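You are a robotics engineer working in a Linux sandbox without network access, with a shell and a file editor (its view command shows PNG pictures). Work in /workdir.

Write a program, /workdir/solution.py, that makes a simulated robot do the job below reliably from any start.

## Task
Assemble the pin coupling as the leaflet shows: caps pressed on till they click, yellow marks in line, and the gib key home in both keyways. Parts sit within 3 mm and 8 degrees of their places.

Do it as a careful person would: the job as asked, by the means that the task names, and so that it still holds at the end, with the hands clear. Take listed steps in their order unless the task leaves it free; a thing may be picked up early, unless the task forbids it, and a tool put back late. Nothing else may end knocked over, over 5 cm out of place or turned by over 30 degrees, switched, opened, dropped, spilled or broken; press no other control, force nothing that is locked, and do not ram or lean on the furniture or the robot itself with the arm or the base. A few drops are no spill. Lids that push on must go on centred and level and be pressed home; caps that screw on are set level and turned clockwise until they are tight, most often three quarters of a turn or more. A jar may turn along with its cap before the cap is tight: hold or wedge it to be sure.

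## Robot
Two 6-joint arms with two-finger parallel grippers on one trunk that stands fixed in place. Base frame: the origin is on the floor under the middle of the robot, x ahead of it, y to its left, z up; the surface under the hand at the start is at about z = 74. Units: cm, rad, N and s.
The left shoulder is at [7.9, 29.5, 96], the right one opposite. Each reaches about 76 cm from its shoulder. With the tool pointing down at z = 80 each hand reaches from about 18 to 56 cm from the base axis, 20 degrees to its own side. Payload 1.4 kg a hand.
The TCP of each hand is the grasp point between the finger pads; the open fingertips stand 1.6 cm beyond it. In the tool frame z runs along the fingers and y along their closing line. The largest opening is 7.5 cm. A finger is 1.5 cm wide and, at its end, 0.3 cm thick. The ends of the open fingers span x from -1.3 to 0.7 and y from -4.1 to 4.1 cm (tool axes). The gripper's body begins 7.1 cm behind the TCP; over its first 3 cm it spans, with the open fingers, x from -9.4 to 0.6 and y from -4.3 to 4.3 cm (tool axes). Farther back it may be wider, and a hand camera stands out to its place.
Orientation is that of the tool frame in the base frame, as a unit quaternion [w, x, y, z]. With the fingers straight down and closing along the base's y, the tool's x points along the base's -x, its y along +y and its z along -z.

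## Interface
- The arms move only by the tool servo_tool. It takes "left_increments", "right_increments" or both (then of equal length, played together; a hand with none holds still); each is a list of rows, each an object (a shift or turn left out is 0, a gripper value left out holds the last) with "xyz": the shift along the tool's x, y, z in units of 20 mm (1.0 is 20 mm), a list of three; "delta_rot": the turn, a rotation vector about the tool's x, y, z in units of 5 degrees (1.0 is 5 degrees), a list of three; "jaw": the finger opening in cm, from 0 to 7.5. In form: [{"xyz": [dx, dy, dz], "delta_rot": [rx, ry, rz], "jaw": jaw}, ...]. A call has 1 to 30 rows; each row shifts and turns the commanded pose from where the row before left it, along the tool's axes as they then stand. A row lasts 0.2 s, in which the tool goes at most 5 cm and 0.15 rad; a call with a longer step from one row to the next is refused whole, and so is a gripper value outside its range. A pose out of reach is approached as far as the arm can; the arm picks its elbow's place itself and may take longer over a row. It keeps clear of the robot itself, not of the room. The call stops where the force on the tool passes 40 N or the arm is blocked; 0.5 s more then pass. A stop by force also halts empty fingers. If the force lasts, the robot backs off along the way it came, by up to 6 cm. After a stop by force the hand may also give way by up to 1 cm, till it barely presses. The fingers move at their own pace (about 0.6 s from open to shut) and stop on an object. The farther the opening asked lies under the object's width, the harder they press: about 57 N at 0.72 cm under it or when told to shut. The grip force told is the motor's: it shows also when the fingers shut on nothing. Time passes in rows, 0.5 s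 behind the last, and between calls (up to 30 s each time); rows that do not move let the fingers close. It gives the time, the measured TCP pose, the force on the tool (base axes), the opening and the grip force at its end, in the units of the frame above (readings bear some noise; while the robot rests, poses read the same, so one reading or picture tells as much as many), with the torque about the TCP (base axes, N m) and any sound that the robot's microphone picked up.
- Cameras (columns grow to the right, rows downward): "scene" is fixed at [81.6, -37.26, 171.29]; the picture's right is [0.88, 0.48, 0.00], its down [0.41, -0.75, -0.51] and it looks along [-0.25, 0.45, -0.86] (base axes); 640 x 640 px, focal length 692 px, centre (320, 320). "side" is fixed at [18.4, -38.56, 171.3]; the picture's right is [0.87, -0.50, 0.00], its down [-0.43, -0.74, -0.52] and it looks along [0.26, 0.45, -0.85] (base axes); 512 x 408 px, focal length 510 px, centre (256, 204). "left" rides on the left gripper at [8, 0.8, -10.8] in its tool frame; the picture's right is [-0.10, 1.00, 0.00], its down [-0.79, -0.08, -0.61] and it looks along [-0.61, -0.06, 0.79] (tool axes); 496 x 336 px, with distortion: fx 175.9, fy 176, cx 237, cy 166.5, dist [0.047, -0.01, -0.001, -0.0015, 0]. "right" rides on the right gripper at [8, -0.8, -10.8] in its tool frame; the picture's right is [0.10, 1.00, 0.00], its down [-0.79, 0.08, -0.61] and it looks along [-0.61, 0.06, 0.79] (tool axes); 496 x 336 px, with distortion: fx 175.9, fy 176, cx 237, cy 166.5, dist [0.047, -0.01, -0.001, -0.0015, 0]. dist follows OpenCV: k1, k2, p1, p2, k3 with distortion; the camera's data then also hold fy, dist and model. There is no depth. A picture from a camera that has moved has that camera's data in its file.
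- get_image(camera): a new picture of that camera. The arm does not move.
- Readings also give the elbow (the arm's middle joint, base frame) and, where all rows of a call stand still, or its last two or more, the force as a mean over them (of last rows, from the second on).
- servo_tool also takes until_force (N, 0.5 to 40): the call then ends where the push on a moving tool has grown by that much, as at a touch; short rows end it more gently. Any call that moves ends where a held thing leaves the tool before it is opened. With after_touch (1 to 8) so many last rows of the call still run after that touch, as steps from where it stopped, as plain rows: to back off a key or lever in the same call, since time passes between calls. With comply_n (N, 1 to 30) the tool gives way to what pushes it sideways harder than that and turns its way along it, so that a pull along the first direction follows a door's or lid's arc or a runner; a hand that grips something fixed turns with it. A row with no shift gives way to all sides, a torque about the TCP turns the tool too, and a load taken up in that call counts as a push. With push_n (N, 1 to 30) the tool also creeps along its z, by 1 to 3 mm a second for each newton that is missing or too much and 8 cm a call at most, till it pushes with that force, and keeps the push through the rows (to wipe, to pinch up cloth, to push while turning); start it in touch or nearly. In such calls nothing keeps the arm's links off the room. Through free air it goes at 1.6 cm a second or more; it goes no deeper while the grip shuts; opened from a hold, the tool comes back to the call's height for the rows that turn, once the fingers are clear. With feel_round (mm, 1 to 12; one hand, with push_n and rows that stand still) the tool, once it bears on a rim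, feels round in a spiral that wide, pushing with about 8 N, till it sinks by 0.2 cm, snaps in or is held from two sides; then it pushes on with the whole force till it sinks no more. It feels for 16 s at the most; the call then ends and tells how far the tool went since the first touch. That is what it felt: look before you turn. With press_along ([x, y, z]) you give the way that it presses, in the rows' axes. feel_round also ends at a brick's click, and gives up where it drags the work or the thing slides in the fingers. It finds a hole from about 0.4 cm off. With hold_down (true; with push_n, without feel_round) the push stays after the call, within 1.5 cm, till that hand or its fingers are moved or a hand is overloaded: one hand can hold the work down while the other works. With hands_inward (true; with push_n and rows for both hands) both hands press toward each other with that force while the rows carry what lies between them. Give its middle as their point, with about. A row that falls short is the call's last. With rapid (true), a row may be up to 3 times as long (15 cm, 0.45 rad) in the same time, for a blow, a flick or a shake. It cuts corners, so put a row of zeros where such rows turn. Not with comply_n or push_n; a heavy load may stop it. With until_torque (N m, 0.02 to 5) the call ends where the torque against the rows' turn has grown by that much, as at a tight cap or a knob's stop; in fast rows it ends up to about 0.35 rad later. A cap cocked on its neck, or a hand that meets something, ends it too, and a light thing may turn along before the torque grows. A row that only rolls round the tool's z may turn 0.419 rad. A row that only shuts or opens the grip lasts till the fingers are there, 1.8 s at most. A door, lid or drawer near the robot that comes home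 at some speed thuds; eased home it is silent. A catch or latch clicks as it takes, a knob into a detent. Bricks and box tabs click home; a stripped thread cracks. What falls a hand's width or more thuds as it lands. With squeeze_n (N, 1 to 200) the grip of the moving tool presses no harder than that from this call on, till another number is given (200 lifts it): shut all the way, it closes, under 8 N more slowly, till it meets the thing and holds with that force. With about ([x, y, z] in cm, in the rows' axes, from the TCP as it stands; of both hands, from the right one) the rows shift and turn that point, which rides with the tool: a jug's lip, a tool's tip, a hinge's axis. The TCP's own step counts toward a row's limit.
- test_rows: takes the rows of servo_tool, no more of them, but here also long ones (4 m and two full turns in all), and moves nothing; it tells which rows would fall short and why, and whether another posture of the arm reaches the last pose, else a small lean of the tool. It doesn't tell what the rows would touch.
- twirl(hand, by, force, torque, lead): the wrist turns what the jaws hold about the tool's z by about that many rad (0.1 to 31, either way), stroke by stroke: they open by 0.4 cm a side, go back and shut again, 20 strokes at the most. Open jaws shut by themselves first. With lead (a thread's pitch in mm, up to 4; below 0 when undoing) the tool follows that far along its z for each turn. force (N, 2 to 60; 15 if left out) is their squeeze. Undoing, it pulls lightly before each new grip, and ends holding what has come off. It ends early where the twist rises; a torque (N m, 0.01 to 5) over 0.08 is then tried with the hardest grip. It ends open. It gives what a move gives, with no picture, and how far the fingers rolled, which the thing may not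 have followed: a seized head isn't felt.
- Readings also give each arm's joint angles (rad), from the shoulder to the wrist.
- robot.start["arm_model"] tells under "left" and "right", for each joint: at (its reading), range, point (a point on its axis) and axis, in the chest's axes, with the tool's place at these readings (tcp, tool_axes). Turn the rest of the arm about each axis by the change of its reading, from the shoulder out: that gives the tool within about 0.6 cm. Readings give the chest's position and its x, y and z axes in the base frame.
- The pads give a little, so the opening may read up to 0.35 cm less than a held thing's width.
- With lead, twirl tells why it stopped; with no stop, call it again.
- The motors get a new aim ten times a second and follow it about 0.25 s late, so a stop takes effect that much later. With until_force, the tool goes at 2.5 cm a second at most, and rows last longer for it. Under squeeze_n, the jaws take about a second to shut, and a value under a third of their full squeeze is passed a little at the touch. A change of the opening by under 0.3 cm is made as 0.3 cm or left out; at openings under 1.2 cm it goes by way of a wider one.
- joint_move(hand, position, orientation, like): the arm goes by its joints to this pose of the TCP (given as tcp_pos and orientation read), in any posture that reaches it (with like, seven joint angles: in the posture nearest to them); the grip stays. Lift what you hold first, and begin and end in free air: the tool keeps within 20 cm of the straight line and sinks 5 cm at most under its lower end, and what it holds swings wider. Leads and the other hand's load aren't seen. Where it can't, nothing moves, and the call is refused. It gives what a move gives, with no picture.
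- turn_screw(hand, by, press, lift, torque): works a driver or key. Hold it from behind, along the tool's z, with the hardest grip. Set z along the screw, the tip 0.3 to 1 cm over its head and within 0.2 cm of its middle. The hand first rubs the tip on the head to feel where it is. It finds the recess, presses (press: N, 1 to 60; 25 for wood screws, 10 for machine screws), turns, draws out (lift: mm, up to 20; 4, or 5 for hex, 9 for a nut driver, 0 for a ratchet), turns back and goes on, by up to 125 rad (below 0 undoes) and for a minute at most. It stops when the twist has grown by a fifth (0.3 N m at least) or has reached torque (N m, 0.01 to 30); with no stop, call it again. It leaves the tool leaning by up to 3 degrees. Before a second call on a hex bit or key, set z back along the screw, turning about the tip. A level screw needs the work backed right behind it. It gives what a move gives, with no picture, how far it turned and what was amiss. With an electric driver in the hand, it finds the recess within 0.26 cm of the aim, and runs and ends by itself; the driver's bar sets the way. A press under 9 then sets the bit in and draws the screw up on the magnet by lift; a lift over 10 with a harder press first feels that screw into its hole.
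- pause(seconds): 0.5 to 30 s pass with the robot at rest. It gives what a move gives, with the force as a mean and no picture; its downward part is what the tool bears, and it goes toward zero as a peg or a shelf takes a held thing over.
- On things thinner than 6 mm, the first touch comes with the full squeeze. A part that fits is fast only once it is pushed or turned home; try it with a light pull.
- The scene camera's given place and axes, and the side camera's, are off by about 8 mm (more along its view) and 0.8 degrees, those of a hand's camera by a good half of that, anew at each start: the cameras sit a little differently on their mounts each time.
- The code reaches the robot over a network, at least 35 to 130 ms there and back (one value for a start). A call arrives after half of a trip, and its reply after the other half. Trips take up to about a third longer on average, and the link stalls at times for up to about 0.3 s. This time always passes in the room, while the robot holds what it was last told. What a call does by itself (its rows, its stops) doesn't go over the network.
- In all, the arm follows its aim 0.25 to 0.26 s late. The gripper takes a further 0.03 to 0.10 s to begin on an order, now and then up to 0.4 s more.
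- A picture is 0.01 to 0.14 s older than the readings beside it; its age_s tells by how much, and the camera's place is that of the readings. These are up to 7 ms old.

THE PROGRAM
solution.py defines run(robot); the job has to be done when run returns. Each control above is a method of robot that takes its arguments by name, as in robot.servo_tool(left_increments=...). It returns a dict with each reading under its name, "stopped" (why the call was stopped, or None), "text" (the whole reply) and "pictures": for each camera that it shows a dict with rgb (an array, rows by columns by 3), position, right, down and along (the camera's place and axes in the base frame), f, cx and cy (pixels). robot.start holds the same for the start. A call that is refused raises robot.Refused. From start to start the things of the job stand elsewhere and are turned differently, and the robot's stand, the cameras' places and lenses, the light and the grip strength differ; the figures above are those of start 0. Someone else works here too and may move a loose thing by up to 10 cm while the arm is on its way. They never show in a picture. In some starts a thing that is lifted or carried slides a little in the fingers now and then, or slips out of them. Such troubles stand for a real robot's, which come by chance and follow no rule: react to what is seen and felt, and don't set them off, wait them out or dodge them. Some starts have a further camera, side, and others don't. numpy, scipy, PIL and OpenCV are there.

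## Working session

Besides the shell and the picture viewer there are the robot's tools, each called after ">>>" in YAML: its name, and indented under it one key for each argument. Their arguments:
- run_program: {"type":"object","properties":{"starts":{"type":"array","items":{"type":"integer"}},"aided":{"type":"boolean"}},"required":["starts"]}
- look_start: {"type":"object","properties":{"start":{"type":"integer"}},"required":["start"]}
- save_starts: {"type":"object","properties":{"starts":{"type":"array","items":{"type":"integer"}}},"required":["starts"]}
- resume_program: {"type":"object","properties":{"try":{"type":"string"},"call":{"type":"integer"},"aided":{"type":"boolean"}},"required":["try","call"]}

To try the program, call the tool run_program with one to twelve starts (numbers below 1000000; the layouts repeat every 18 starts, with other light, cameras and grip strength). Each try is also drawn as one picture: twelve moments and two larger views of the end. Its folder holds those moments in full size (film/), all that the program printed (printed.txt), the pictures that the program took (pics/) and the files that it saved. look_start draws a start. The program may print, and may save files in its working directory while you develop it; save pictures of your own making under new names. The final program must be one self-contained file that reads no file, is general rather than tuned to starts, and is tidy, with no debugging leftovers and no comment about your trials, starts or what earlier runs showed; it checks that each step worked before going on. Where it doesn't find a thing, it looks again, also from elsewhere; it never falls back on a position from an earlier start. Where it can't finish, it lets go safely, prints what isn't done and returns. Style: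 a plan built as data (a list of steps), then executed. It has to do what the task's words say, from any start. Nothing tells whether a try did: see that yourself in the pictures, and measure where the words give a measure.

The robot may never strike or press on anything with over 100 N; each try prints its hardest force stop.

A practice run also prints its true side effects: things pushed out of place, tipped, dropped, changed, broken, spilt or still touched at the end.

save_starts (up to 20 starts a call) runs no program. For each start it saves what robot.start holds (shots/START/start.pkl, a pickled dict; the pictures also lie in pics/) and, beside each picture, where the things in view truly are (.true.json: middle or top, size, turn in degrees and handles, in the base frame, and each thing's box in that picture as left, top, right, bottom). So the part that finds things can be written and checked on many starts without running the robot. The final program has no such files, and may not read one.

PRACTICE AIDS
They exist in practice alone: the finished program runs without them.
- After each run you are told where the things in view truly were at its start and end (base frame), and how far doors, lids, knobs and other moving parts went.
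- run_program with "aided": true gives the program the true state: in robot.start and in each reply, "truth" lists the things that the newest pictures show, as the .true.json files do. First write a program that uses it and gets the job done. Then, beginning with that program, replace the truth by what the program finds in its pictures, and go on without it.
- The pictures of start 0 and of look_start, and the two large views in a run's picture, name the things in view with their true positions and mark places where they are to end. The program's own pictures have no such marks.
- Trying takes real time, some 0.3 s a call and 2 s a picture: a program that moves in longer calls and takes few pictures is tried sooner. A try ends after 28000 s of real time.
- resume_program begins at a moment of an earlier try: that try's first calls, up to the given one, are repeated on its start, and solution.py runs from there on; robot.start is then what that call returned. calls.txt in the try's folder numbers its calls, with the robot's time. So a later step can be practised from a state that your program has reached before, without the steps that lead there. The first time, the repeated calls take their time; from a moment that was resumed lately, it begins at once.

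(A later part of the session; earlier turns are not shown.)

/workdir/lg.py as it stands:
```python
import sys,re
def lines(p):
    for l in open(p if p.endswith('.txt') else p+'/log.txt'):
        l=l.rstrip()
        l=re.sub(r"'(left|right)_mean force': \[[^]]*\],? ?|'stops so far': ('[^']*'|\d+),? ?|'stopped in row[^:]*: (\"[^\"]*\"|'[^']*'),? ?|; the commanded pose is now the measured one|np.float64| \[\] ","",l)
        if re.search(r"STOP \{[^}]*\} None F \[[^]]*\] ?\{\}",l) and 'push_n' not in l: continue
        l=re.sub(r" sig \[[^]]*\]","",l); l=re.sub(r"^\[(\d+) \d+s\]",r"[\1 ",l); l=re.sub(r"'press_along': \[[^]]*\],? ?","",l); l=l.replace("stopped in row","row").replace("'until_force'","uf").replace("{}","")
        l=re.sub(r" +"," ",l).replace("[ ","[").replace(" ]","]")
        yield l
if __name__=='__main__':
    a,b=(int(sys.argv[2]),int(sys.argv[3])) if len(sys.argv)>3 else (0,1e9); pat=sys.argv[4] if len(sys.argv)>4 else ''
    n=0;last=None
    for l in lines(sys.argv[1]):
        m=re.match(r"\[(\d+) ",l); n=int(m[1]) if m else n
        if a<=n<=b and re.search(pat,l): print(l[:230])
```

```bash
cd /workdir && python3 -W ignore lg.py runs/027_start173 770 1429 | cut -c1-190 | uniq | head -330
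```

```text
[770 watch from [6.2 -24.3 13.05] left tilt 32 head -90
[772 TURNED [-0.33 -2.93 2.32 7.61 -0.16 0.11]
[772 obs off [-1.38 4.07 27.69] lean 6.9 yaw 0.2 low:0.64/4 pin:0.90/10 gib:0.92/1 | pin:0.84/2 gib:0.84/1
[775 watch from [0.24 -27.19 7.82] left tilt 25 head -91
[777 obs off [0.46 -1.17 27.58] lean 0.4 yaw -0.6 low:0.62/2 pin:0.90/3 gib:0.86/1 | pin:0.81/1 gib:1.00/0
[780 obs off [-0.14 -0.28 20.34] lean 0.3 yaw -0.7 low:0.63/2 pin:0.90/2 gib:0.81/1 | pin:0.84/0 gib:0.93/0
[781 STOP {uf: 8.0} row 10 (left hand): force F [2.2 -0.7 1.8]
[783 obs off [-0.55 0.16 0.18] lean 0.3 yaw -0.5 low:0.63/2 pin:0.91/4 gib:0.51/1 | pin:0.77/3 gib:0.70/1
[783 insert -> True {'feel': False}
[788 obs off [-0.75 -2.94 -0.09] lean 15.8 yaw -3.2 low:0.60/2 pin:0.91/5 gib:0.87/4 | pin:0.79/14 gib:0.56/1
[788 judge 1.72 [1.78, 1.59] at [0.72 2.95 -0.1] lean 16
[788 PICK gib key [32.8 13.15 74.64] right tilt 30 head 86 open 2.0 cost 0.6
[791 confirm [32.7 13.01 74.68] rate/sur (0.47, 1.2)
[793 confirm [32.69 12.99 74.71] rate/sur (0.54, 1.2)
[798 picked w 0.46 grip err mm/deg [0. 0.11 0.66 -0.37 0. 0.]
[800 PUT gib key [45.67 -7.64 81.17] (5.9, 2.5) upper half
[802 watch from [-28.69 8.86 16.04] right tilt 45 head 89
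[804 TURNED [-0.07 -4.31 0.19 -10.38 -0.03 -0.16]
[804 obs off [4.02 3.49 76.97] lean 10.9 yaw -0.1 low:0.77/1 upp:0.77/6 gib:0.81/2 | low:0.72/3 upp:0.60/0 gib:0.68/1
[804 TROUBLE no room to put the gib key in as it is held
[804 PUT gib key [32.78 13.59 74.71] (1.4,) pin rack
[806 watch from [-9.36 20.28 28.11] right tilt 34 head 60
[808 TURNED [-0.24 2.05 3.71 -16.82 0.18 -0.25]
[808 obs off [-6.51 -1.13 28.91] lean 17.3 yaw 0.4 pin:0.90/4 gib:0.91/1 | low:0.43/4 pin:0.88/11 gib:0.82/1
[808 TROUBLE no room to put the gib key in as it is held
[808 PUT gib key [32. 0. 74.] () None
[810 obs off [2.33 0.3 28.06] lean 0.9 yaw 0.0 low:0.81/1 gib:0.88/2
[811 STOP {uf: 8.0} row 11 (right hand): force F [-1. -3.4 1.2]
[812 obs off [0.72 0.11 6.71] lean 1.6 yaw 0.1 low:0.80/1 gib:0.87/1
[813 STOP {uf: 13.0} row 6 (right hand): force F [2.2 2.2 1.4]
[814 obs off [3.07 0.66 6.59] lean 0.5 yaw 0.4 low:0.80/2 gib:0.89/0
[814 insert -> True {'feel': False}
[817 obs off [-9.16 15.03 -0.64] lean 0.2 yaw 1.3 low:0.82/1 gib:0.65/14
[817 judge 1.58 [1.58] at [-0.29 17.6 -0.64] lean 0
[817 PICK gib key [31.39 1.57 73.94] right tilt -5 head 122 open 2.0 cost 0.8
[819 confirm [31.77 1.12 73.89] rate/sur (0.89, 1.3)
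[821 confirm [31.73 1.12 73.9] rate/sur (0.83, 5.2)
[828 TROUBLE the fingers missed the gib key
[835 forget gib key [31.67 1.12 73.85]
[835 INSPECTED ('gib key', array([31.53, 1.51, 74.72]), 'axis', array([-0.51, 0.86, 0.]), 1.6, [0.77, 0.68, 0.54])
[835 PICK gib key [32.53 -0.16 74.32] lying right tilt -32 head 121 open 2.0 cost 3.1
[838 confirm [32.53 -0.29 74.32] rate/sur (0.83, 0.7)
[840 confirm [32.53 -0.3 74.33] rate/sur (0.8, 0.8)
[849 picked w 0.46 grip err mm/deg [-0. -1.61 -1.11 0.13 -0. -0.]
[851 PUT gib key [45.7 -7.65 81.17] (5.9, 2.5) upper half
[854 watch from [-25.92 8.83 7.89] right tilt 60 head 88
[856 obs off [1.29 -1.14 71.12] lean 0.2 yaw -0.3 upp:0.71/1 gib:1.06/1 | low:0.73/1 upp:0.65/1 gib:0.38/1
[859 obs off [0.54 0.27 65.07] lean 0.2 yaw -0.1 upp:0.71/2 gib:1.06/0 | low:0.73/1 upp:0.66/0 gib:0.38/0
[860 STOP {uf: 14.0} row 4 (right hand): force F [-0.2 1.4 0.3]
[862 obs off [2.79 15.06 59.9] lean 7.5 yaw 2.0 upp:0.62/2 gib:1.01/0 | low:0.73/1 upp:0.66/1 gib:0.41/0
[863 STOP {uf: 14.0} row 3 (right hand): force F [-1.8 1.7 0.4]
[865 obs off [3.95 18.08 60.01] lean 7.5 yaw 2.7 upp:0.63/2 gib:1.02/0 | low:0.72/1 upp:0.65/1 gib:0.38/0
[866 STOP {uf: 14.0} row 4 (right hand): force F [0.8 1.8 1.7]
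[868 obs off [6.21 19.85 59.82] lean 8.2 yaw 2.6 upp:0.65/2 gib:1.04/0 | low:0.73/1 upp:0.66/1 gib:0.36/0
[869 STOP {uf: 8.0} row 10 (right hand): force F [-0.1 -0.5 -0.8]
[871 obs off [2.43 6.79 59.86] lean 2.7 yaw 0.9 upp:0.69/3 gib:1.00/0 | low:0.73/1 upp:0.65/1 gib:0.52/0
[872 STOP {uf: 13.0} row 10 (right hand): force F [-2.5 0.2 -1.1]
[874 obs off [5.89 11.61 61.18] lean 4.6 yaw 1.3 upp:0.69/4 gib:1.05/0 | low:0.72/0 upp:0.64/4 gib:0.32/1
[874 insert -> False {'feel': False}
[876 watch from [-26.13 8.64 7.76] right tilt 59 head 88
[878 obs off [0.12 0.72 71.66] lean 0.5 yaw 0.3 upp:0.72/3 gib:1.05/0 | low:0.71/1 upp:0.64/4 gib:0.40/0
[881 obs off [-0.21 0.54 63.04] lean 0.7 yaw 0.4 upp:0.71/1 gib:1.01/0 | low:0.72/0 upp:0.65/4 gib:0.31/0
[882 STOP {uf: 14.0} row 4 (right hand): force F [-0.2 0.1 0.2]
[884 obs off [6.51 16.38 61.23] lean 7.5 yaw 2.4 upp:0.64/3 gib:1.04/0 | low:0.74/0 upp:0.66/1 gib:0.39/0
[885 STOP {uf: 14.0} row 4 (right hand): force F [1.3 -1. -0.1]
[887 obs off [7.74 20.03 60.38] lean 8.2 yaw 2.7 upp:0.68/1 gib:1.05/0 | low:0.72/1 upp:0.66/2 gib:0.40/0
[890 obs off [3.18 9.53 43.37] lean 4.3 yaw 1.3 low:0.46/1 upp:0.25/0 gib:0.77/0 | low:0.72/0 upp:0.24/0 gib:0.44/1
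[891 STOP {uf: 8.0} row 9 (right hand): force F [-1.7 -3.3 -2.8]
[893 obs off [0.56 9.76 38.07] lean 3.0 yaw 1.2 low:0.75/3 upp:0.24/2 gib:0.78/0 | low:0.73/0
[894 STOP {uf: 13.0} row 13 (right hand): force F [-3.4 -3.3 -3.2]
[896 obs off [7.52 13.7 35.81] lean 6.5 yaw 1.7 low:0.80/1 upp:0.24/2 gib:0.82/0 | low:0.73/1 gib:0.25/1
[897 STOP {'push_n': 12.0, 'feel_round': 3} None F [2.9 -2.6 2.3]{'the right tool went since the first touch': [0.03, -0.23, -0.08]}
[899 obs off [11.95 16.79 34.] lean 12.0 yaw 3.2 low:0.37/1 gib:1.01/1 | low:0.72/0 gib:0.32/0
[899 insert -> False {'feel': True}
[902 watch from [-26.15 8.8 7.77] right tilt 60 head 88
[904 obs off [0.2 1.31 71.46] lean 0.6 yaw -0.0 upp:0.27/3 gib:1.06/0 | low:0.73/1 gib:0.36/1
[907 obs off [-0.29 1.42 65.73] lean 0.6 yaw 0.1 upp:0.27/2 gib:1.05/0 | low:0.73/0 gib:0.38/0
[910 obs off [0.39 -0.93 63.06] lean 0.7 yaw -0.0 upp:0.28/1 gib:1.05/0 | low:0.73/0 gib:0.29/1
[913 obs off [4.87 15.99 59.41] lean 7.1 yaw 2.2 upp:0.65/10 gib:0.99/0 | low:0.73/1 upp:0.61/2 gib:0.36/0
[916 obs off [4.57 21.84 54.48] lean 7.8 yaw 2.7 gib:1.10/0 | low:0.74/0 upp:0.29/0
[919 obs off [2.07 13.64 47.96] lean 5.2 yaw 1.6 gib:1.09/0 | low:0.73/0 upp:0.44/0 gib:0.66/3
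[920 STOP {uf: 8.0} row 7 (right hand): force F [0.7 0.8 -22.1]
[922 obs off [3.94 17.48 58.82] lean 4.7 yaw 1.3 upp:0.66/0 gib:1.06/0 | low:0.73/0 upp:0.65/1 gib:0.31/1
[923 STOP {uf: 13.0} row 20 (right hand): force F [0.1 0.1 -24.5]
[925 obs off [5.2 10.83 37.9] lean 5.8 yaw 1.5 low:0.87/5 | low:0.72/0 gib:0.29/1
[926 STOP {'push_n': 12.0, 'feel_round': 3} None F [4.3 0.4 -16.7]{'the right tool went since the first touch': [0.01, 0.02, -0.12]}
[928 obs off [7.21 17.65 37.38] lean 12.6 yaw 2.6 low:0.36/1 gib:0.77/0 | low:0.73/1 gib:0.43/2
[928 insert -> False {'feel': True}
[930 TROUBLE the gib key doesn't go in
[930 PUT gib key [32.82 13.64 74.68] (1.4,) pin rack
[932 watch from [-9.02 21.12 28.75] right tilt 57 head 58
[934 obs off [-4.76 -3.98 24.31] lean 0.9 yaw -0.1 pin:0.84/3 gib:0.97/1 | low:0.71/3 pin:0.89/3 gib:0.40/1
[937 obs off [3.6 0.78 25.52] lean 0.3 yaw -0.6 pin:0.84/4 gib:0.98/0 | low:0.76/2 pin:0.88/0 gib:0.43/0
[940 obs off [-0.59 -0.77 17.85] lean 0.7 yaw -0.3 pin:0.82/1 gib:0.99/0 | low:0.72/1 pin:0.88/0 gib:0.62/0
[943 obs off [-0.54 -0.25 18.44] lean 0.5 yaw -0.4 pin:0.82/2 gib:0.98/0 | low:0.73/1 pin:0.88/0 gib:0.58/0
[944 STOP {uf: 8.0} row 7 (right hand): force F [-0.1 0.5 1.1]
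[946 obs off [3.91 6.61 12.42] lean 1.8 yaw -0.3 gib:0.99/0 | low:0.72/1 pin:0.43/0 gib:0.50/0
[949 obs off [4.18 6.21 1.63] lean 2.2 yaw -0.2 gib:1.03/0 | low:0.75/1 pin:0.37/1 gib:0.56/0
[949 insert -> True {'feel': False}
[950 STOP {'push_n': 12.0, } None F [-4. -3.6 12.9]
[953 obs off [1.46 10.19 1.35] lean 4.1 yaw 0.3 pin:0.70/10 gib:1.07/0 | low:0.65/1 pin:0.24/0
[954 STOP {'push_n': 17.0, } None F [-4.4 -5.6 16.4]
[957 obs off [5.84 14.86 2.52] lean 6.9 yaw 0.3 pin:0.66/4 gib:1.06/0 | low:0.66/1 gib:0.39/3
[963 obs off [-1.14 -1.68 -0.14] lean 17.3 yaw -1.0 pin:0.83/27 gib:0.99/1 | low:0.67/1 pin:0.88/21
[963 judge 1.56 [2.04, -0.03] at [0.19 2.03 -0.15] lean 18
[965 judge 1.76 [1.76] at [0.26 -0.4 -1.32] lean 26
[965 PICK gib key [33.47 14.36 74.56] left tilt 21 head -120 open 2.0 cost 0.6
[968 confirm [33.47 14.5 74.61] rate/sur (0.81, 2.0)
[970 confirm [33.45 14.54 74.63] rate/sur (0.89, 2.1)
[975 picked w 0.46 grip err mm/deg [-0. 0.48 -0.75 0.26 0. -0.]
[977 PUT gib key [33.64 14.81 74.77] (1.4,) pin rack
[979 watch from [-16.77 -28.04 10.09] left tilt -7 head -59
[981 obs off [0.5 -1.86 25.26] lean 0.2 yaw -0.3 pin:0.95/1 gib:0.63/0 | low:0.75/3 pin:0.84/1 gib:0.81/2
[984 obs off [-0.44 -0.54 20.11] lean 0.4 yaw -0.2 pin:0.95/0 gib:0.67/1 | low:0.74/2 pin:0.83/7 gib:0.61/1
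[985 STOP {uf: 8.0} row 10 (left hand): force F [0.8 -0.1 1.3]
[987 TURNED [-0.05 -7.87 1.79 -7.39 -0.06 0.02]
[987 obs off [-4.92 9.07 3.05] lean 10.6 yaw 0.2 pin:0.95/0 gib:0.53/1 | low:0.74/1 pin:0.83/2 gib:0.56/3
[987 insert -> False {'feel': False}
[989 watch from [-16.98 -27.98 9.7] left tilt 4 head -59
[991 obs off [0.53 -0.58 26.04] lean 0.7 yaw -0.7 pin:0.94/2 gib:0.26/5 | low:0.74/1 pin:0.86/2 gib:0.24/1
[994 obs off [0.83 0.64 19.82] lean 0.7 yaw -1.0 pin:0.94/1 gib:0.46/2 | low:0.74/0 pin:0.83/2 gib:0.28/1
[995 STOP {uf: 8.0} row 5 (left hand): force F [1.6 0.7 1.]
[997 obs off [0.22 -0.23 14.82] lean 0.6 yaw -1.2 low:0.56/0 pin:0.94/6 gib:0.56/1 | low:0.73/0 pin:0.83/1 gib:0.32/1
[998 STOP {'push_n': 12.0, 'feel_round': 3} None F [-1.2 2.1 9.7]{'the left tool went since the first touch': [0.06, 0.0, -0.01]}
[1001 obs off [4.45 -4.56 16.57] lean 0.3 yaw -0.5 pin:0.94/2 gib:0.29/1 | low:0.73/0 pin:0.83/1 gib:0.24/1
[1001 insert -> False {'feel': True}
[1003 watch from [-16.9 -27.99 9.58] left tilt 4 head -58
[1005 obs off [-0.03 -0.39 27.02] lean 0.2 yaw -1.1 pin:0.94/1 gib:0.26/1 | low:0.73/0 pin:0.86/1 gib:0.24/1
[1008 obs off [0.69 0.27 18.66] lean 0.5 yaw -1.2 pin:0.94/1 gib:0.50/1 | low:0.74/0 pin:0.83/1 gib:0.33/1
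[1009 STOP {uf: 8.0} row 5 (left hand): force F [-0.7 -0.2 1.3]
[1011 obs off [-0.81 -0.88 14.21] lean 0.6 yaw -0.4 pin:0.94/2 gib:0.57/0 | low:0.74/0 pin:0.82/1 gib:0.38/1
[1012 STOP {'push_n': 12.0, 'feel_round': 3} None F [-2.5 0.9 6.8]{'the left tool went since the first touch': [0.07, -0.01, -0.01]}
[1015 obs off [2.71 -3.76 13.96] lean 1.1 yaw 0.2 pin:0.94/2 gib:0.33/0 | low:0.74/0 pin:0.83/1 gib:0.25/0
[1015 insert -> False {'feel': True}
[1016 TROUBLE the gib key doesn't go in
[1016 PUT gib key [33.64 14.71 74.73] (1.4,) pin rack
[1017 watch from [-16.05 -27.99 9.44] left tilt 5 head -117
[1019 obs off [-1.22 -2.09 24.23] lean 0.8 yaw -0.0 low:0.76/1 pin:0.92/2 | low:0.74/0 pin:0.80/1 gib:0.91/0
[1022 obs off [-0.87 -0.56 19.19] lean 1.0 yaw -0.3 low:0.74/1 pin:0.93/2 | low:0.74/0 pin:0.79/1 gib:0.93/3
[1025 obs off [-0.6 -0.78 18.43] lean 1.1 yaw -0.4 low:0.76/1 pin:0.93/2 | low:0.74/0 pin:0.79/1 gib:0.93/1
[1028 obs off [0.06 0.94 18.62] lean 1.2 yaw -0.0 low:0.76/1 pin:0.93/1 gib:0.29/1 | low:0.73/0 pin:0.79/1 gib:0.97/1
[1029 STOP {uf: 8.0} row 6 (left hand): force F [0.8 -0.6 2.6]
[1031 obs off [0.58 -1.19 12.73] lean 0.3 yaw -0.4 low:0.75/1 pin:0.92/2 gib:0.62/0 | low:0.73/0 pin:0.79/1 gib:0.88/0
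[1031 insert -> False {'feel': False}
[1033 watch from [-16.03 -28.01 9.36] left tilt 4 head -117
[1035 obs off [0.67 -1.2 26.35] lean 1.1 yaw -0.4 low:0.77/1 pin:0.93/1 gib:0.33/1 | low:0.74/0 pin:0.81/1 gib:0.91/1
[1038 obs off [-1.16 1.15 17.78] lean 1.0 yaw -0.4 low:0.75/0 pin:0.93/2 gib:0.32/0 | low:0.74/0 pin:0.79/1 gib:0.91/3
[1041 obs off [0.17 0.29 18.67] lean 0.8 yaw -0.5 low:0.74/1 pin:0.93/2 gib:0.41/0 | low:0.74/0 pin:0.79/1 gib:0.96/2
[1042 STOP {uf: 8.0} row 6 (left hand): force F [2.3 -3.2 1.6]
[1044 obs off [0.55 0.39 12.03] lean 0.5 yaw -0.5 low:0.76/1 pin:0.92/1 gib:0.71/0 | low:0.73/0 pin:0.78/1 gib:0.95/0
[1045 STOP {uf: 13.0} row 5 (left hand): force F [2. -1.9 1.7]
[1047 obs off [0.9 0.91 12.05] lean 0.6 yaw -0.7 low:0.76/1 pin:0.92/2 gib:0.67/1 | low:0.74/0 pin:0.78/1 gib:0.92/0
[1048 STOP {'push_n': 12.0, 'feel_round': 3} None F [3.5 -2.4 11.5]{'the left tool went since the first touch': [0.06, -0.01, 0.0]}
[1051 obs off [0.15 -3.42 16.51] lean 0.1 yaw -0.5 low:0.76/1 pin:0.93/2 gib:0.24/0 | low:0.74/0 pin:0.80/1 gib:0.94/4
[1051 insert -> False {'feel': True}
[1053 watch from [-16.07 -28.05 9.28] left tilt 4 head -117
[1055 obs off [-0.06 -0.78 26.1] lean 1.6 yaw -0.5 low:0.75/0 pin:0.93/5 gib:0.24/1 | low:0.74/0 pin:0.81/1 gib:0.91/1
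[1058 obs off [-2.02 -2.4 19.25] lean 0.6 yaw -0.3 low:0.76/1 pin:0.93/2 | low:0.73/0 pin:0.80/1 gib:0.94/0
[1061 obs off [-0.61 -0.85 18.56] lean 0.5 yaw -0.1 low:0.75/0 pin:0.93/2 gib:0.32/0 | low:0.74/0 pin:0.80/1 gib:0.93/1
[1064 obs off [1.13 -0.23 18.76] lean 0.5 yaw -0.0 low:0.76/0 pin:0.93/3 gib:0.58/0 | low:0.74/1 pin:0.79/2 gib:0.95/0
[1065 STOP {uf: 8.0} row 6 (left hand): force F [3.1 -1.8 1.5]
[1067 obs off [0.03 0.98 12.53] lean 0.3 yaw -0.2 low:0.76/0 pin:0.93/4 gib:0.56/1 | low:0.74/2 pin:0.77/1 gib:0.87/2
[1068 STOP {'push_n': 12.0, 'feel_round': 3} None F [3. -2. 8.]{'the left tool went since the first touch': [0.07, 0.0, 0.0]}
[1071 obs off [-0.35 -1.46 13.49] lean 0.7 yaw -0.3 low:0.76/1 pin:0.93/6 gib:0.50/0 | low:0.73/2 pin:0.78/2 gib:0.89/3
[1071 insert -> False {'feel': True}
[1072 TROUBLE the gib key doesn't go in
[1072 PUT gib key [33.66 14.75 74.72] (1.4,) pin rack
[1073 watch from [-16.54 -27.93 9.36] left tilt 3 head -87
[1075 TURNED [-0.57 9.01 1.25 16.82 0.66 -0.01]
[1075 obs off [-1.26 -10.87 27.77] lean 17.8 yaw -0.1 low:0.83/1 pin:0.91/5 gib:0.43/1 | low:0.73/2 pin:0.80/2 gib:0.64/0
[1077 watch from [-10.02 -45.78 27.39] left tilt -15 head -87
[1079 obs off [1.18 -1.4 25.32] lean 1.0 yaw -0.2 low:0.82/1 pin:0.91/14 gib:0.71/2 | low:0.76/1
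[1082 obs off [0.83 -0.58 19.61] lean 0.8 yaw 0.0 low:0.79/3 pin:0.91/6 gib:0.65/1 | low:0.78/0
[1083 STOP {uf: 8.0} row 11 (left hand): force F [0.2 -1.9 -0.6]
[1085 obs off [0.07 2.33 0.41] lean 1.9 yaw -0.2 low:0.79/1 pin:0.90/2 gib:0.51/3 | low:0.78/0
[1085 insert -> True {'feel': False}
[1090 obs off [0.17 -1.35 0.11] lean 18.9 yaw 3.9 low:0.82/2 pin:0.89/2 gib:0.64/1 | low:0.78/0
[1090 judge 1.7 [1.7, 0.0] at [-0.14 1.36 0.11] lean 19
[1092 judge 1.44 [1.44] at [-0.05 0.45 0.36] lean 18
[1116 FOUND ('buffer', array([24.65, 26.53, 74.8]), 'axis', array([-0., -0., 1.]), 0.92, [None, None, None])
[1116 forget buffer [24.65 26.53 74.]
[1116 SEARCHED [('lower ', [46, -7], 1.7), ('leafle', [67, -4], 1.7), ('pin ra', [34, 22], 1.9), ('washer', [47, 16], 2.0), ('key ra', [58, 13], 1.9), ('gib ke', [34, 15], 1.5), ('gib ke', [
[1140 forget gib key [45.77 -7.81 81.19]
[1140 SEARCHED [('lower ', [46, -7], 1.7), ('leafle', [67, -4], 1.7), ('pin ra', [34, 22], 1.9), ('washer', [47, 16], 1.9), ('key ra', [58, 13], 1.9), ('gib ke', [34, 15], 1.2), ('gib ke', [
[1166 forget gib key [45.66 -8.32 82.97]
[1166 FOUND ('buffer', array([23.81, 42.19, 74.8]), 'axis', array([-0., 0., 1.]), 0.96, [0.26, None, None])
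[1166 forget buffer [23.81 42.19 74.]
[1166 SEARCHED [('lower ', [46, -7], 1.7), ('leafle', [67, -4], 1.7), ('pin ra', [34, 22], 1.9), ('washer', [47, 16], 2.0), ('key ra', [58, 13], 1.9), ('gib ke', [34, 15], 1.2)]
[1166 PICK gib key [33.75 14.91 74.71] right tilt 28 head 95 open 2.0 cost 0.8
[1168 confirm [33.62 14.79 74.75] rate/sur (0.95, 2.9)
[1170 confirm [33.57 14.77 74.77] rate/sur (0.95, 4.4)
[1175 picked w 0.49 grip err mm/deg [0. -0.11 1.32 -0.13 0. 0.]
[1177 PUT gib key [45.75 -7.61 81.18] (5.9, 2.5) upper half
[1179 watch from [-28.76 8.84 16.48] right tilt 45 head 89
[1181 obs off [3.96 0.23 73.32] lean 0.4 yaw -0.1 low:0.62/0 upp:0.39/1 gib:0.89/0 | low:0.70/2 upp:0.23/1 gib:0.60/1
[1184 obs off [0.37 -0.25 64.91] lean 1.2 yaw -0.1 low:0.68/3 upp:0.36/1 gib:0.91/1 | low:0.69/0 upp:0.24/1 gib:0.61/1
[1185 STOP {uf: 14.0} row 4 (right hand): force F [-1.6 0.5 -1.9]
[1187 obs off [5.21 20.31 60.21] lean 4.9 yaw 1.6 upp:0.74/2 gib:0.98/0 | low:0.67/0 upp:0.59/1 gib:0.47/1
[1190 TURNED [-0.08 -4.35 1.01 -8.76 0.09 -0.05]
[1190 obs off [8.29 2.28 33.76] lean 8.8 yaw -0.1 low:0.79/2 upp:0.73/2 gib:0.93/1 | low:0.69/0 upp:0.58/1 gib:0.69/0
[1193 obs off [6.49 0.78 34.1] lean 2.3 yaw -0.3 low:0.80/1 upp:0.74/0 gib:0.93/1 | low:0.69/0 upp:0.58/0 gib:0.59/2
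[1194 STOP {uf: 8.0} row 5 (right hand): force F [0.1 3.2 -6.2]
[1196 obs off [8.33 2.56 33.9] lean 1.8 yaw 0.0 low:0.78/1 upp:0.74/3 gib:0.80/0 | low:0.69/0 upp:0.58/0 gib:0.47/1
[1197 STOP {uf: 13.0} row 8 (right hand): force F [-3.7 1.3 -8.4]
[1199 obs off [-1.78 4.59 33.42] lean 2.8 yaw 0.4 low:0.78/0 upp:0.73/4 gib:0.70/1 | low:0.69/1 upp:0.56/1 gib:0.54/4
[1199 insert -> False {'feel': False}
[1201 watch from [-28.97 8.54 16.19] right tilt 35 head 88
[1203 obs off [-0.39 -1.32 71.31] lean 0.2 yaw -0.4 low:0.65/1 upp:0.74/10 gib:0.96/0 | low:0.69/0 upp:0.58/1 gib:0.56/1
[1206 obs off [1.42 0.1 65.03] lean 0.1 yaw -0.3 low:0.65/2 upp:0.74/3 gib:0.95/0 | low:0.69/1 upp:0.57/1 gib:0.54/1
[1209 obs off [0.84 0.75 33.33] lean 0.4 yaw -0.3 low:0.79/0 upp:0.72/3 gib:0.92/0 | low:0.68/0 upp:0.57/1 gib:0.47/1
[1210 STOP {uf: 8.0} row 4 (right hand): force F [-3.3 -0.9 -5.8]
[1212 obs off [0.5 0.4 33.69] lean 1.2 yaw -0.4 low:0.80/0 upp:0.72/3 gib:1.00/1 | low:0.69/0 upp:0.56/0 gib:0.54/1
[1213 STOP {uf: 13.0} row 4 (right hand): force F [0.2 1.1 -5.4]
[1215 obs off [1.08 0.04 33.51] lean 0.1 yaw 0.4 low:0.78/1 upp:0.72/3 gib:0.99/2 | low:0.69/1 upp:0.57/0 gib:0.44/1
[1216 STOP {'push_n': 12.0, 'feel_round': 3} None F [1.5 -0.2 5.1]{'the right tool went since the first touch': [0.03, 0.03, -0.03]}
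[1219 obs off [1.88 0.74 33.34] lean 1.1 yaw 0.6 low:0.79/0 upp:0.72/6 gib:0.89/1 | low:0.69/0 upp:0.57/1 gib:0.52/0
[1219 insert -> False {'feel': True}
[1221 TROUBLE no room to put the gib key in as it is held
[1221 PUT gib key [33.92 14.97 74.67] (1.4,) pin rack
[1224 watch from [-7.89 32.15 9.43] right tilt 33 head 32
[1226 obs off [-5.03 -1.37 21.79] lean 1.0 yaw 0.7 low:0.87/2 pin:0.91/22 gib:0.92/1 | low:0.44/4 pin:0.85/1
[1229 obs off [2.04 -1.57 23.19] lean 0.3 yaw -0.0 low:0.89/4 pin:0.91/4 gib:0.95/0 | low:0.46/0 pin:0.86/1
[1232 obs off [1.78 0.65 21.42] lean 0.2 yaw -0.0 low:0.90/2 pin:0.90/2 gib:0.93/0 | low:0.46/1 pin:0.85/1
[1235 obs off [0.49 0.7 18.59] lean 0.2 yaw -0.1 low:0.91/1 pin:0.90/4 gib:0.92/0 | low:0.46/0 pin:0.84/1
[1236 STOP {uf: 8.0} row 5 (right hand): force F [-2.1 -5. 1.5]
[1238 obs off [-0.31 0.1 14.78] lean 0.5 yaw -0.3 low:0.90/2 pin:0.90/4 gib:0.86/0 | low:0.47/1 pin:0.85/1
[1238 insert -> False {'feel': False}
[1240 watch from [-7.89 32.1 9.43] right tilt 34 head 31
[1242 obs off [-4.98 -1.48 27.83] lean 0.9 yaw 0.1 low:0.91/1 pin:0.92/3 gib:0.96/0 | low:0.45/0 pin:0.86/1 gib:0.53/9
[1243 watch from [-8.3 31.82 9.55] right tilt 33 head 31
[1245 obs off [-1.03 -0.47 25.6] lean 1.6 yaw -0.2 low:0.90/2 pin:0.91/2 gib:0.96/0 | low:0.44/0 pin:0.85/0 gib:0.51/0
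[1248 obs off [0.59 -1.47 19.31] lean 0.2 yaw 0.4 low:0.90/2 pin:0.90/5 gib:0.89/0 | low:0.45/0 pin:0.85/0 gib:0.44/1
[1251 obs off [0.85 0.35 19.8] lean 0.2 yaw -0.0 low:0.89/2 pin:0.91/4 gib:0.92/0 | low:0.45/0 pin:0.84/0 gib:0.42/1
[1252 STOP {uf: 8.0} row 10 (right hand): force F [1. 1.4 0.2]
[1254 obs off [-0.68 0.48 2.54] lean 0.4 yaw 0.2 low:0.88/2 pin:0.89/3 gib:0.69/0 | low:0.50/1 pin:0.83/0 gib:0.37/1
[1254 insert -> True {'feel': True}
[1255 STOP {'push_n': 12.0, } None F [-1.8 0.8 11.2]
[1258 obs off [-0.36 1.16 2.5] lean 0.7 yaw 0.2 low:0.88/2 pin:0.89/5 gib:0.71/0 | low:0.50/1 pin:0.85/2 gib:0.40/1
[1259 STOP {'push_n': 17.0, } None F [-1.9 0.4 17.6]
[1262 obs off [0.15 0.5 2.37] lean 0.6 yaw 0.4 low:0.88/2 pin:0.88/4 gib:0.65/0 | low:0.51/1 pin:0.83/5 gib:0.41/0
[1267 obs off [-0.9 0.45 -0.05] lean 27.3 yaw -0.6 low:0.87/3 pin:0.92/9 gib:0.93/5 | low:0.54/1 pin:0.87/2 gib:0.54/7
[1267 judge 1.65 [1.99, 0.55] at [0.86 0.51 -0.05] lean 28
[1270 judge 1.81 [1.81] at [1.02 0.72 0.01] lean 28
[1270 PICK gib key [33.86 15.04 74.67] lying right tilt 25 head 28 open 2.0 cost 0.8
[1273 confirm [33.87 15.12 74.67] rate/sur (0.98, 0.3)
[1275 confirm [33.89 15.13 74.66] rate/sur (0.98, 0.5)
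[1280 picked w 0.49 grip err mm/deg [-0.38 -0.68 1.19 -0.92 0.02 -2.16]
[1282 PUT gib key [34.13 15.25 74.65] (1.4,) pin rack
[1284 watch from [22.6 24.3 9.91] right tilt 54 head 123
[1286 obs off [2.14 -3.95 28.78] lean 0.9 yaw 0.2 pin:0.86/2 gib:0.91/1 | low:0.48/3 pin:0.90/2 gib:0.28/5
[1289 obs off [1.06 0.38 24.93] lean 1.0 yaw 0.2 pin:0.83/2 gib:0.85/1 | low:0.52/0 pin:0.89/1 gib:0.32/0
[1292 obs off [0.88 0.12 20.15] lean 0.9 yaw 0.3 pin:0.81/1 gib:0.89/1 | low:0.52/0 pin:0.87/0 gib:0.32/0
[1293 STOP {uf: 8.0} row 11 (right hand): force F [-4.4 -2. -0.2]
[1295 obs off [-1.1 0.54 2.42] lean 0.4 yaw 0.3 pin:0.79/3 gib:0.86/4 | low:0.55/0 pin:0.85/2
[1295 insert -> True {'feel': False}
[1296 STOP {'push_n': 12.0, } None F [1.5 -3.6 10.2]
[1299 obs off [-1.51 2.39 1.53] lean 1.9 yaw 0.6 pin:0.79/8 gib:0.87/1 | low:0.54/0 pin:0.77/1
[1300 STOP {'push_n': 17.0, } None F [0.5 -5.2 13.6]
[1303 obs off [-2.48 4.28 1.17] lean 3.4 yaw 0.9 pin:0.81/15 gib:0.84/0 | low:0.53/0 pin:0.64/4
[1308 obs off [0.04 -0.61 -1.21] lean 22.1 yaw -0.2 pin:0.81/13 gib:0.94/1 | low:0.50/0 pin:0.76/6 gib:0.32/5
[1308 judge 1.77 [1.93, 1.23] at [0.29 0.54 -1.21] lean 22
[1308 PICK gib key [33.81 15.68 74.54] right tilt -10 head -57 open 2.0 cost 2.3
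[1310 confirm [33.88 15.76 74.64] rate/sur (0.51, 10.7)
[1312 confirm [33.89 15.74 74.68] rate/sur (0.38, 3.3)
[1321 picked w 0.46 grip err mm/deg [0. -0.3 1.19 -0.6 0. 0.]
[1323 PUT gib key [45.75 -7.61 81.18] (5.9, 2.5) upper half
[1326 watch from [-27.4 1.08 7.17] right tilt -31 head -90
[1328 TURNED [0.06 -2.74 3.82 -1.05 0.03 -0.03]
[1328 obs off [3.67 0.75 72.33] lean 0.4 yaw -0.1 low:0.65/2 upp:0.81/5 gib:0.33/1 | low:0.72/1 upp:0.62/7 gib:0.74/1
[1331 obs off [0.22 0.64 65.14] lean 0.3 yaw 0.3 low:0.66/0 upp:0.80/5 gib:0.45/4 | low:0.71/2 upp:0.61/3 gib:0.60/0
[1334 obs off [-0.25 0.7 33.24] lean 0.8 yaw 0.2 low:0.65/2 upp:0.81/2 gib:0.53/3 | low:0.72/3 upp:0.60/2 gib:0.77/1
[1335 STOP {uf: 8.0} row 6 (right hand): force F [-1.1 -1.2 -1.8]
[1337 obs off [-0.04 2.77 33.11] lean 3.3 yaw 0.3 low:0.63/3 upp:0.82/4 gib:0.38/1 | low:0.72/2 upp:0.59/4 gib:0.80/1
[1338 STOP {uf: 13.0} row 11 (right hand): force F [-0.6 -2.5 -0.4]
[1340 obs off [-0.12 0.18 17.26] lean 0.1 yaw 0.0 low:0.64/1 upp:0.83/8 gib:0.86/3 | low:0.72/2 upp:0.56/4 gib:0.71/7
[1340 insert -> True {'feel': False}
[1341 STOP {'push_n': 20, } None F [-2.3 -12.1 15.1]
[1344 obs off [-0.02 0.03 15.97] lean 0.8 yaw 0.0 low:0.64/2 upp:0.82/7 gib:0.73/1 | low:0.72/2 upp:0.54/3 gib:0.75/1
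[1345 STOP {'push_n': 25, } None F [-3.7 -15.8 19.4]
[1348 obs off [0.15 0.85 15.65] lean 0.5 yaw 0.2 low:0.66/2 upp:0.78/15 gib:0.97/0 | low:0.73/2 upp:0.44/0 gib:0.71/3
[1352 obs off [0. 0. 0.] lean 0.0 yaw 0.0 low:0.70/1 upp:0.77/9 | low:0.71/2 upp:0.63/1
[1352 judge 0.04 [0.14, -0.26] at [0. 0. 0.] lean 1
[1356 judge 1.52 [1.54] at [0. 0. 14.] lean 1
[1356 AGAIN gib key [0. -0. 14.]
[1356 PICK gib key [45.77 -7.6 82.58] right tilt 5 head -90 open 2.0 cost 1.8
[1359 confirm [45.76 -7.62 82.69] rate/sur (0.97, 1.9)
[1361 confirm [45.76 -7.62 82.72] rate/sur (0.94, 0.3)
[1366 picked w 0.49 grip err mm/deg [0. 0.43 0.8 0.74 -0. 0.]
[1367 STOP {'push_n': 20, } None F [0.7 -1.1 16.6]
[1370 obs off [0.06 -0.27 14.4] lean 0.7 yaw -0.1 low:0.81/1 upp:0.78/6 | low:0.75/2 upp:0.65/1
[1371 STOP {'push_n': 25, } None F [-1.7 -2.8 21.6]
[1374 obs off [0.2 -0.22 14.65] lean 0.5 yaw -0.1 low:0.83/3 upp:0.79/4 | low:0.75/2 upp:0.67/1
[1377 STOP None F [-1.4 0.5 -1.6]{'right hand out of reach, approached as far as the arm can': 'row 2 (row 2: joint 4 at its end (1 is at the shoulder); short by 0.8 cm and 0.0 rad)'}
[1379 obs off [0.19 0.03 0.01] lean 0.1 yaw 1.8 low:0.76/2 upp:0.80/1 gib:0.84/3 | low:0.76/2 upp:0.67/1
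[1379 judge 1.85 [1.57, 0.0] at [0. 0. 18.] lean 1
[1382 judge 1.53 [1.24] at [0. 0. 26.] lean 1
[1382 PICK gib key [45.78 -7.6 83.78] right tilt -25 head -91 open 2.0 cost 2.4
[1385 confirm [45.8 -7.57 83.76] rate/sur (0.67, 2.2)
[1387 confirm [45.8 -7.57 83.78] rate/sur (0.69, 0.9)
[1394 forget gib key [45.8 -7.56 83.74]
[1394 TROUBLE the fingers missed the gib key
[1405 FOUND ('buffer', array([23.63, 42.73, 74.8]), 'axis', array([-0., -0., 1.]), 0.94, [0.34, None, None])
[1405 FOUND ('buffer', array([25.22, 26.21, 74.8]), 'axis', array([-0., -0., 1.]), 0.98, [0.28, None, None])
[1405 forget buffer [23.63 42.73 74.]
[1405 forget buffer [25.22 26.21 74.]
[1405 SEARCHED [('lower ', [46, -7], 1.7), ('leafle', [67, -4], 1.7), ('pin ra', [33, 23], 1.9), ('washer', [47, 16], 2.0), ('key ra', [58, 13], 1.9), ('gib ke', [46, -8], 1.6)]
[1405 AGAIN gib key [1.34 -0.66 17.73]
[1405 PICK gib key [45.65 -7.54 82.95] right tilt -6 head -88 open 2.0 cost 4.6
[1407 confirm [45.69 -7.58 82.95] rate/sur (0.9, 1.2)
[1409 confirm [45.71 -7.59 82.95] rate/sur (0.87, 0.4)
[1414 picked w 0.46 grip err mm/deg [0. -1.1 1.63 0.58 -0. 0.]
[1415 STOP {'push_n': 20, } None F [-1.1 -5.6 16.]
[1418 obs off [-0.05 0.73 17.75] lean 1.8 yaw 0.4 low:0.74/2 upp:0.80/8 gib:0.70/0 | low:0.76/2 upp:0.67/5
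[1419 STOP {'push_n': 25, } None F [-0.3 -6.3 21.7]
[1422 obs off [0.06 0.75 17.29] lean 1.6 yaw 0.1 low:0.74/2 upp:0.80/5 gib:0.61/0 | low:0.75/2 upp:0.67/2
[1426 obs off [0.27 0.03 0.06] lean 0.2 yaw 2.7 low:0.75/4 upp:0.79/6 gib:0.88/5 | low:0.75/2 upp:0.65/1
[1426 judge 1.88 [1.88, 0.0] at [-0.27 -0.03 0.07] lean 1
[1428 judge 1.66 [1.68] at [0. 0. 14.] lean 1
```

```bash
cd /workdir && cat p/40_parts.py
```

```text
# ---------------------------------------------------------------- the things of the job
# Each has z along its axis and its origin under its foot. Marks lie toward +x, keyways toward +y.

TABLE = 74.0
PLATE_TOP, FLANGE_TOP, HUB_TOP = 0.8, 5.2, 3.4
PIN_PLACES = [(3.4 * math.cos(a), 3.4 * math.sin(a)) for a in np.radians([45, 135, 225, 315])]
RACK_PITCH = (-7.2, -2.4, 2.4, 7.2)


def marked(shape, start, z):
    return shape.path((4.8, 0.3, z), (start, 0.3, z), (start, -0.3, z), (4.8, -0.3, z))


def lower_half():
    holes = [Drum(0.53, FLANGE_TOP - 1.6, 9, at) for at in PIN_PLACES] + [Drum(1.03, FLANGE_TOP - 1, 9)]
    shape = Shape(Drum(3, PLATE_TOP, FLANGE_TOP - 1)).box((-6, 6), (-6, 6), (0, PLATE_TOP))
    shape.drum(4.9, FLANGE_TOP - 1.8, FLANGE_TOP, (0, 0.03), holes=holes).mouth(1.0, FLANGE_TOP, bevel=0.06)
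    for at in PIN_PLACES:
        shape.mouth(0.5, FLANGE_TOP, at, bevel=0.06)
        shape.solids.append(Drum(0.7, PLATE_TOP, PLATE_TOP + 0.5, 4.8 * np.sign(at)))
    return marked(shape, 3.52, FLANGE_TOP)


def upper_half():
    shape = Shape().drum(4.9, 0, 1.4, (0.05, 0.05), holes=[Drum(1.15, -1, 3, at) for at in PIN_PLACES])
    shape.drum(1.9, 1.4, HUB_TOP, (0, 0.05), holes=[Drum(1.02, 1, 4), block((-0.33, 0.33), (0, 1.36), (1, 4))])
    for at in PIN_PLACES:
        shape.mouth(1.15, 1.4, at).mouth(1.15, 0, at, up=-1)
    shape.mouth(1.02, HUB_TOP, notch=0.36)
    shape.path((0.34, 1.02, HUB_TOP), (0.34, 1.36, HUB_TOP), (-0.34, 1.36, HUB_TOP), (-0.34, 1.02, HUB_TOP))
    return marked(shape, 3.0, 1.4)


def shaft():
    shape = Shape().drum(1.0, 0, 6.2, (0.08, 0.08), holes=[block((-0.33, 0.33), (0.68, 2), (-1, 7))], notch=0.33)
    return with_keyway(shape)


def with_keyway(shape):
    return shape.path((0.33, 0.94, 0), (0.33, 0.94, 6.2), (0.33, 0.68, 6.2),
                      (-0.33, 0.68, 6.2), (-0.33, 0.94, 6.2), (-0.33, 0.94, 0))


def gib_key():
    shape = Shape(block((-0.3, 0.3), (-0.3, 0.3), (0, 2.6)), block((-0.3, 0.3), (-0.3, 1.1), (2.5, 3.9)),
                  contrast=0.85, inner=0.25)
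    profile = [(-0.3, 0), (0.3, 0), (0.3, 2.5), (1.1, 2.5), (1.1, 3.9), (-0.3, 3.9), (-0.3, 0)]
    for x in (-0.3, 0.3):
        shape.path(*[(x, y, z) for y, z in profile])
    for y, z in profile[1:]:
        shape.path((-0.3, y, z), (0.3, y, z))
    return shape


def pin():
    shape = Shape(contrast=0.78).drum(0.5, 0, 1.35, (0.12, 0)).drum(0.8, 1.35, 1.8, (0.03, 0.04))
    return shape.drum(0.5, 1.8, 3.8, (0, 0.04)).drum(0.3, 3.8, 4.5, (0, 0.04))


def centring_piece():
    return Shape().drum(1.0, 0, 0.6, (0.1, 0)).drum(1.6, 0.6, 1.6, (0.05, 0.05)).drum(1.0, 1.6, 2.2, (0, 0.1))


def ring(height, bore, bevel, fuzz):
    shape = Shape(fuzz=fuzz).drum(1.1, 0, height, (bevel, bevel), holes=[Drum(bore, -1, 3)])
    return shape.mouth(bore, height).mouth(bore, 0, up=-1)


def cap():
    return Shape().drum(0.79, 0, 1.1, (0.05, 0.1)).mouth(0.33, 0, up=-1)


def rack(length, width, height, holes=(), pegs=()):
    shape = Shape().box((-length / 2, length / 2), (-width / 2, width / 2), (0, height))
    for x, r in holes:
        shape.mouth(r, height, (x, 0), bevel=0)
    shape.solids += [Drum(0.78, height, 2.0, (x, 0)) for x in pegs]
    return shape


def leaflet():
    panel = [(0, -21.2, 0), (0, 21.2, 0), (15.5, 21.2, 26.1), (15.5, -21.2, 26.1)]
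    return Shape(Hull(panel + [(19.3, -21.2, 0), (19.3, 21.2, 0)])).path(*panel, panel[0])


@dataclass(eq=False)
class Hold:
    """A way to have a part between the pads."""
    width: float
    pinch: tuple             # the point between the pads
    rise: float              # how high that is over the fingertips
    headings: tuple = (0,)   # of the fingers, in degrees, when the part stands
    cost: float = 0.0
    endwise: bool = False    # the pads are on its two ends


@dataclass(eq=False)
class Kind:
    name: str
    shape: Shape
    colour: str
    count: int = 1
    rests: tuple = (0,)      # the tilts, in degrees, at which it can rest on a table
    rolls: tuple = (0,)      # and the turns about its own axis with which it can lie
    keyed: bool = False      # its turn about its own axis matters
    two_way: bool = False    # either end may be up
    slant: float = 0.0       # degrees from which it falls back to stand; such a part is stood up before it is fitted
    mark: tuple = None       # where its yellow mark is
    ends: tuple = ()         # z and the way that it faces for ends that differ by a dark hole alone, and which has it
    sockets: tuple = ()      # x, z, depth, and by how many degrees each thing that can stand there leans
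    holds: tuple = ()
    squeeze: float = 200
    give: float = 0.37       # by how much the fingers may shut under its width
    mass: float = 0.0
    wobble: float = 0.3      # by how many degrees it can lean in its seat
    also: tuple = ()         # other colours that show on it

    @property
    def shows(self):
        return {self.colour, *self.also, *["dull"] * (self.colour in ("grey", "dark"))}


BASE = Kind("lower half", lower_half(), "grey", keyed=True, mark=(4.2, 0, FLANGE_TOP), also=("dark",))
LEAFLET = Kind("leaflet", leaflet(), "grey", keyed=True, also=("dark", "red", "tan", "yellow"))
PIN_RACK = Kind("pin rack", rack(19.0, 4.6, 2.0, [(x, 0.54) for x in RACK_PITCH]), "tan", keyed=True,
                sockets=tuple((x, 0.6, 1.4, {"pin": 0, "gib key": 18}) for x in RACK_PITCH))
WASHER_RACK = Kind("washer rack", rack(18.8, 4.4, 1.17, pegs=RACK_PITCH), "tan", keyed=True,
                   sockets=tuple((x, 2.0, 0.5, {"washer": 0}) for x in RACK_PITCH))
KEY_RACK = Kind("key rack", rack(19.0, 5.0, 2.0, [(-6.4, 1.04), (0, 1.04), (6.4, 0.46)]), "tan", keyed=True,
                sockets=((6.4, 0.6, 1.4, {"gib key": 0}),))
CENTRING = Kind("centring piece", centring_piece(), "tan", rests=(0, 43, 90), two_way=True, slant=15,
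                holds=(Hold(3.2, (0, 0, 1.33), 0.38), Hold(2.0, (0, 0, 1.98), 0.25, cost=3.0)))
PIN = Kind("pin", pin(), "grey", 4, rests=(0, 98.5), wobble=1.2,
           holds=(Hold(1.0, (0, 0, 2.8), 0.65), Hold(1.0, (0, 0, 3.35), 0.5, cost=1.5),
                  Hold(1.0, (0, 0, 0.6), 0.5, (), cost=3.0), Hold(4.5, (0, 0, 2.25), 0.5, (), cost=5.0, endwise=True)))
WASHER = Kind("washer", ring(0.4, 0.53, 0.04, 0.15), "yellow", 4, two_way=True, also=("tan",),
              holds=(Hold(2.2, (0, 0, 0.2), 0.45), Hold(2.2, (0, 0, 0.3), 0.16, cost=2.0)))
BUFFER = Kind("buffer", ring(1.6, 0.51, 0.14, 0.5), "dark", 4, rests=(0, 90), two_way=True, slant=29,
              holds=(Hold(2.2, (0, 0, 0.9), 0.55), Hold(1.6, (0, 0, 0.8), 0.7, (), cost=3.0, endwise=True)), squeeze=40, give=0.7)
CAP = Kind("cap", cap(), "red", 4, rests=(0, 90, 180), slant=29, ends=((0, -1, True), (1.1, 1, False)),
           holds=(Hold(1.6, (0, 0, 0.65), 0.42), Hold(1.1, (0, 0, 0.55), 0.6, (), cost=3.0, endwise=True),
                  Hold(1.6, (0, 0, 0.85), 0.35, cost=3.0)), squeeze=35)
UPPER = Kind("upper half", upper_half(), "grey", keyed=True, mark=(3.9, 0, 1.4), mass=0.6, also=("dark", "tan", "yellow"),
             holds=(Hold(3.8, (0, 0, 2.4), 0.65, tuple(range(0, 360, 15))),))
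SHAFT = Kind("shaft", shaft(), "grey", rests=(0, 90), keyed=True, two_way=True, mass=0.15,
             holds=(Hold(2.0, (0, 0, 4.6), 0.7, tuple(a for a in range(0, 360, 15) if 20 < a % 180 < 160)),
                    Hold(2.0, (0, 0, 3.1), 0.7, (), cost=2.0), Hold(6.2, (0, 0, 3.1), 0.7, (), cost=4.0, endwise=True)))
KEY = Kind("gib key", gib_key(), "dull", rests=(90,), rolls=(0, 90, 180), keyed=True, also=("dark", "grey"),
           holds=(Hold(0.6, (0, 0.95, 3.3), 0.5, (90, 270)), Hold(0.6, (0, 0.4, 3.3), 0.55, (90, 270)),
                  Hold(1.4, (0, 0.4, 3.2), 0.4, (), cost=0.5), Hold(0.6, (0, 0, 1.2), 0.4, (), cost=3.0),
                  Hold(3.9, (0, 0, 1.95), 0.4, (), cost=4.0, endwise=True)))
KEYWAY, PLAIN_SHAFT = with_keyway(Shape(*SHAFT.shape.solids)), Shape().drum(1.0, 0, 6.2, (0.08, 0.08))
RACKS = (PIN_RACK, WASHER_RACK, KEY_RACK)
FIXTURES = (BASE, *RACKS)
PARTS = (UPPER, SHAFT, CENTRING, PIN, BUFFER, CAP, WASHER, KEY)


# ---------------------------------------------------------------- the gripper, in the tool frame

PAD_NEAR, PAD_FAR, PAD_END, PAD_FLARE = 0.65, -0.45, 1.6, 0.92
FINGER = ((PAD_END, -0.03, 0.28), (-1.11, 0.1, 0.77), (-4.9, 0.28, 2.35), (-7.1, 0.28, 2.35))  # z, inner y, outer y
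HAND_BODY = (block((-9.4, 0.6), (-4.3, 4.3), (-10.8, -6.6)), block((-8.2, -0.6), (-3.8, 3.8), (-21, -10.8)))
HAND_CAMERA = (block((-1, 8), (-1.4, 1.4), (-12.6, -11.2)),
               Hull([(x, y, z) for y in (-2.4, 2.4) for x, z in ((8.4, -10.2), (10, -12), (8.4, -13.4), (6.8, -11.6))]))


def pad_far_edge(z):
    return PAD_FAR - PAD_FLARE * (PAD_END - z)


def finger_solids(sign, width):
    def section(z, inner, outer):
        return [(x, sign * (width / 2 + y), z) for x in (PAD_NEAR, pad_far_edge(z)) for y in (inner, outer)]
    return [Hull(section(*a) + section(*b)) for a, b in zip(FINGER, FINGER[1:])]


@lru_cache(maxsize=200)
def gripper(width):
    """Fingers and body at an opening, with the finger edges that the hand's own camera sees."""
    shape = Shape(*finger_solids(1, width), *finger_solids(-1, width), *HAND_BODY, slack=0.05)
    for sign in (1, -1):
        shape.path(*[(PAD_NEAR, sign * (width / 2 + y), z) for z, y in [(PAD_END, 0.05)] + [(f[0], f[2]) for f in FINGER[:3]]])
        shape.path(*[(pad_far_edge(z), sign * (width / 2 + y), z) for z, y, _ in FINGER[:2]])
    return shape


@lru_cache(maxsize=1)
def hand_skin():
    """Points on the shut hand: each with the side that it moves to on opening and the room that it needs."""
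    rows = []
    for sign in (1, -1):
        for solid, step in zip(finger_solids(sign, 0), (0.3, 0.6, 0.9)):
            p = skin_of(solid, step)
            rows.append(np.c_[p, np.full(len(p), sign), 0.12 + 0.06 * (PAD_END - p[:, 2])])
    for solid, step in zip(HAND_BODY + HAND_CAMERA, (1.0, 2.0, 0.8, 0.8)):
        p = skin_of(solid, step)
        rows.append(np.c_[p, np.zeros(len(p)), np.full(len(p), 0.7)])
    return np.vstack(rows)
```

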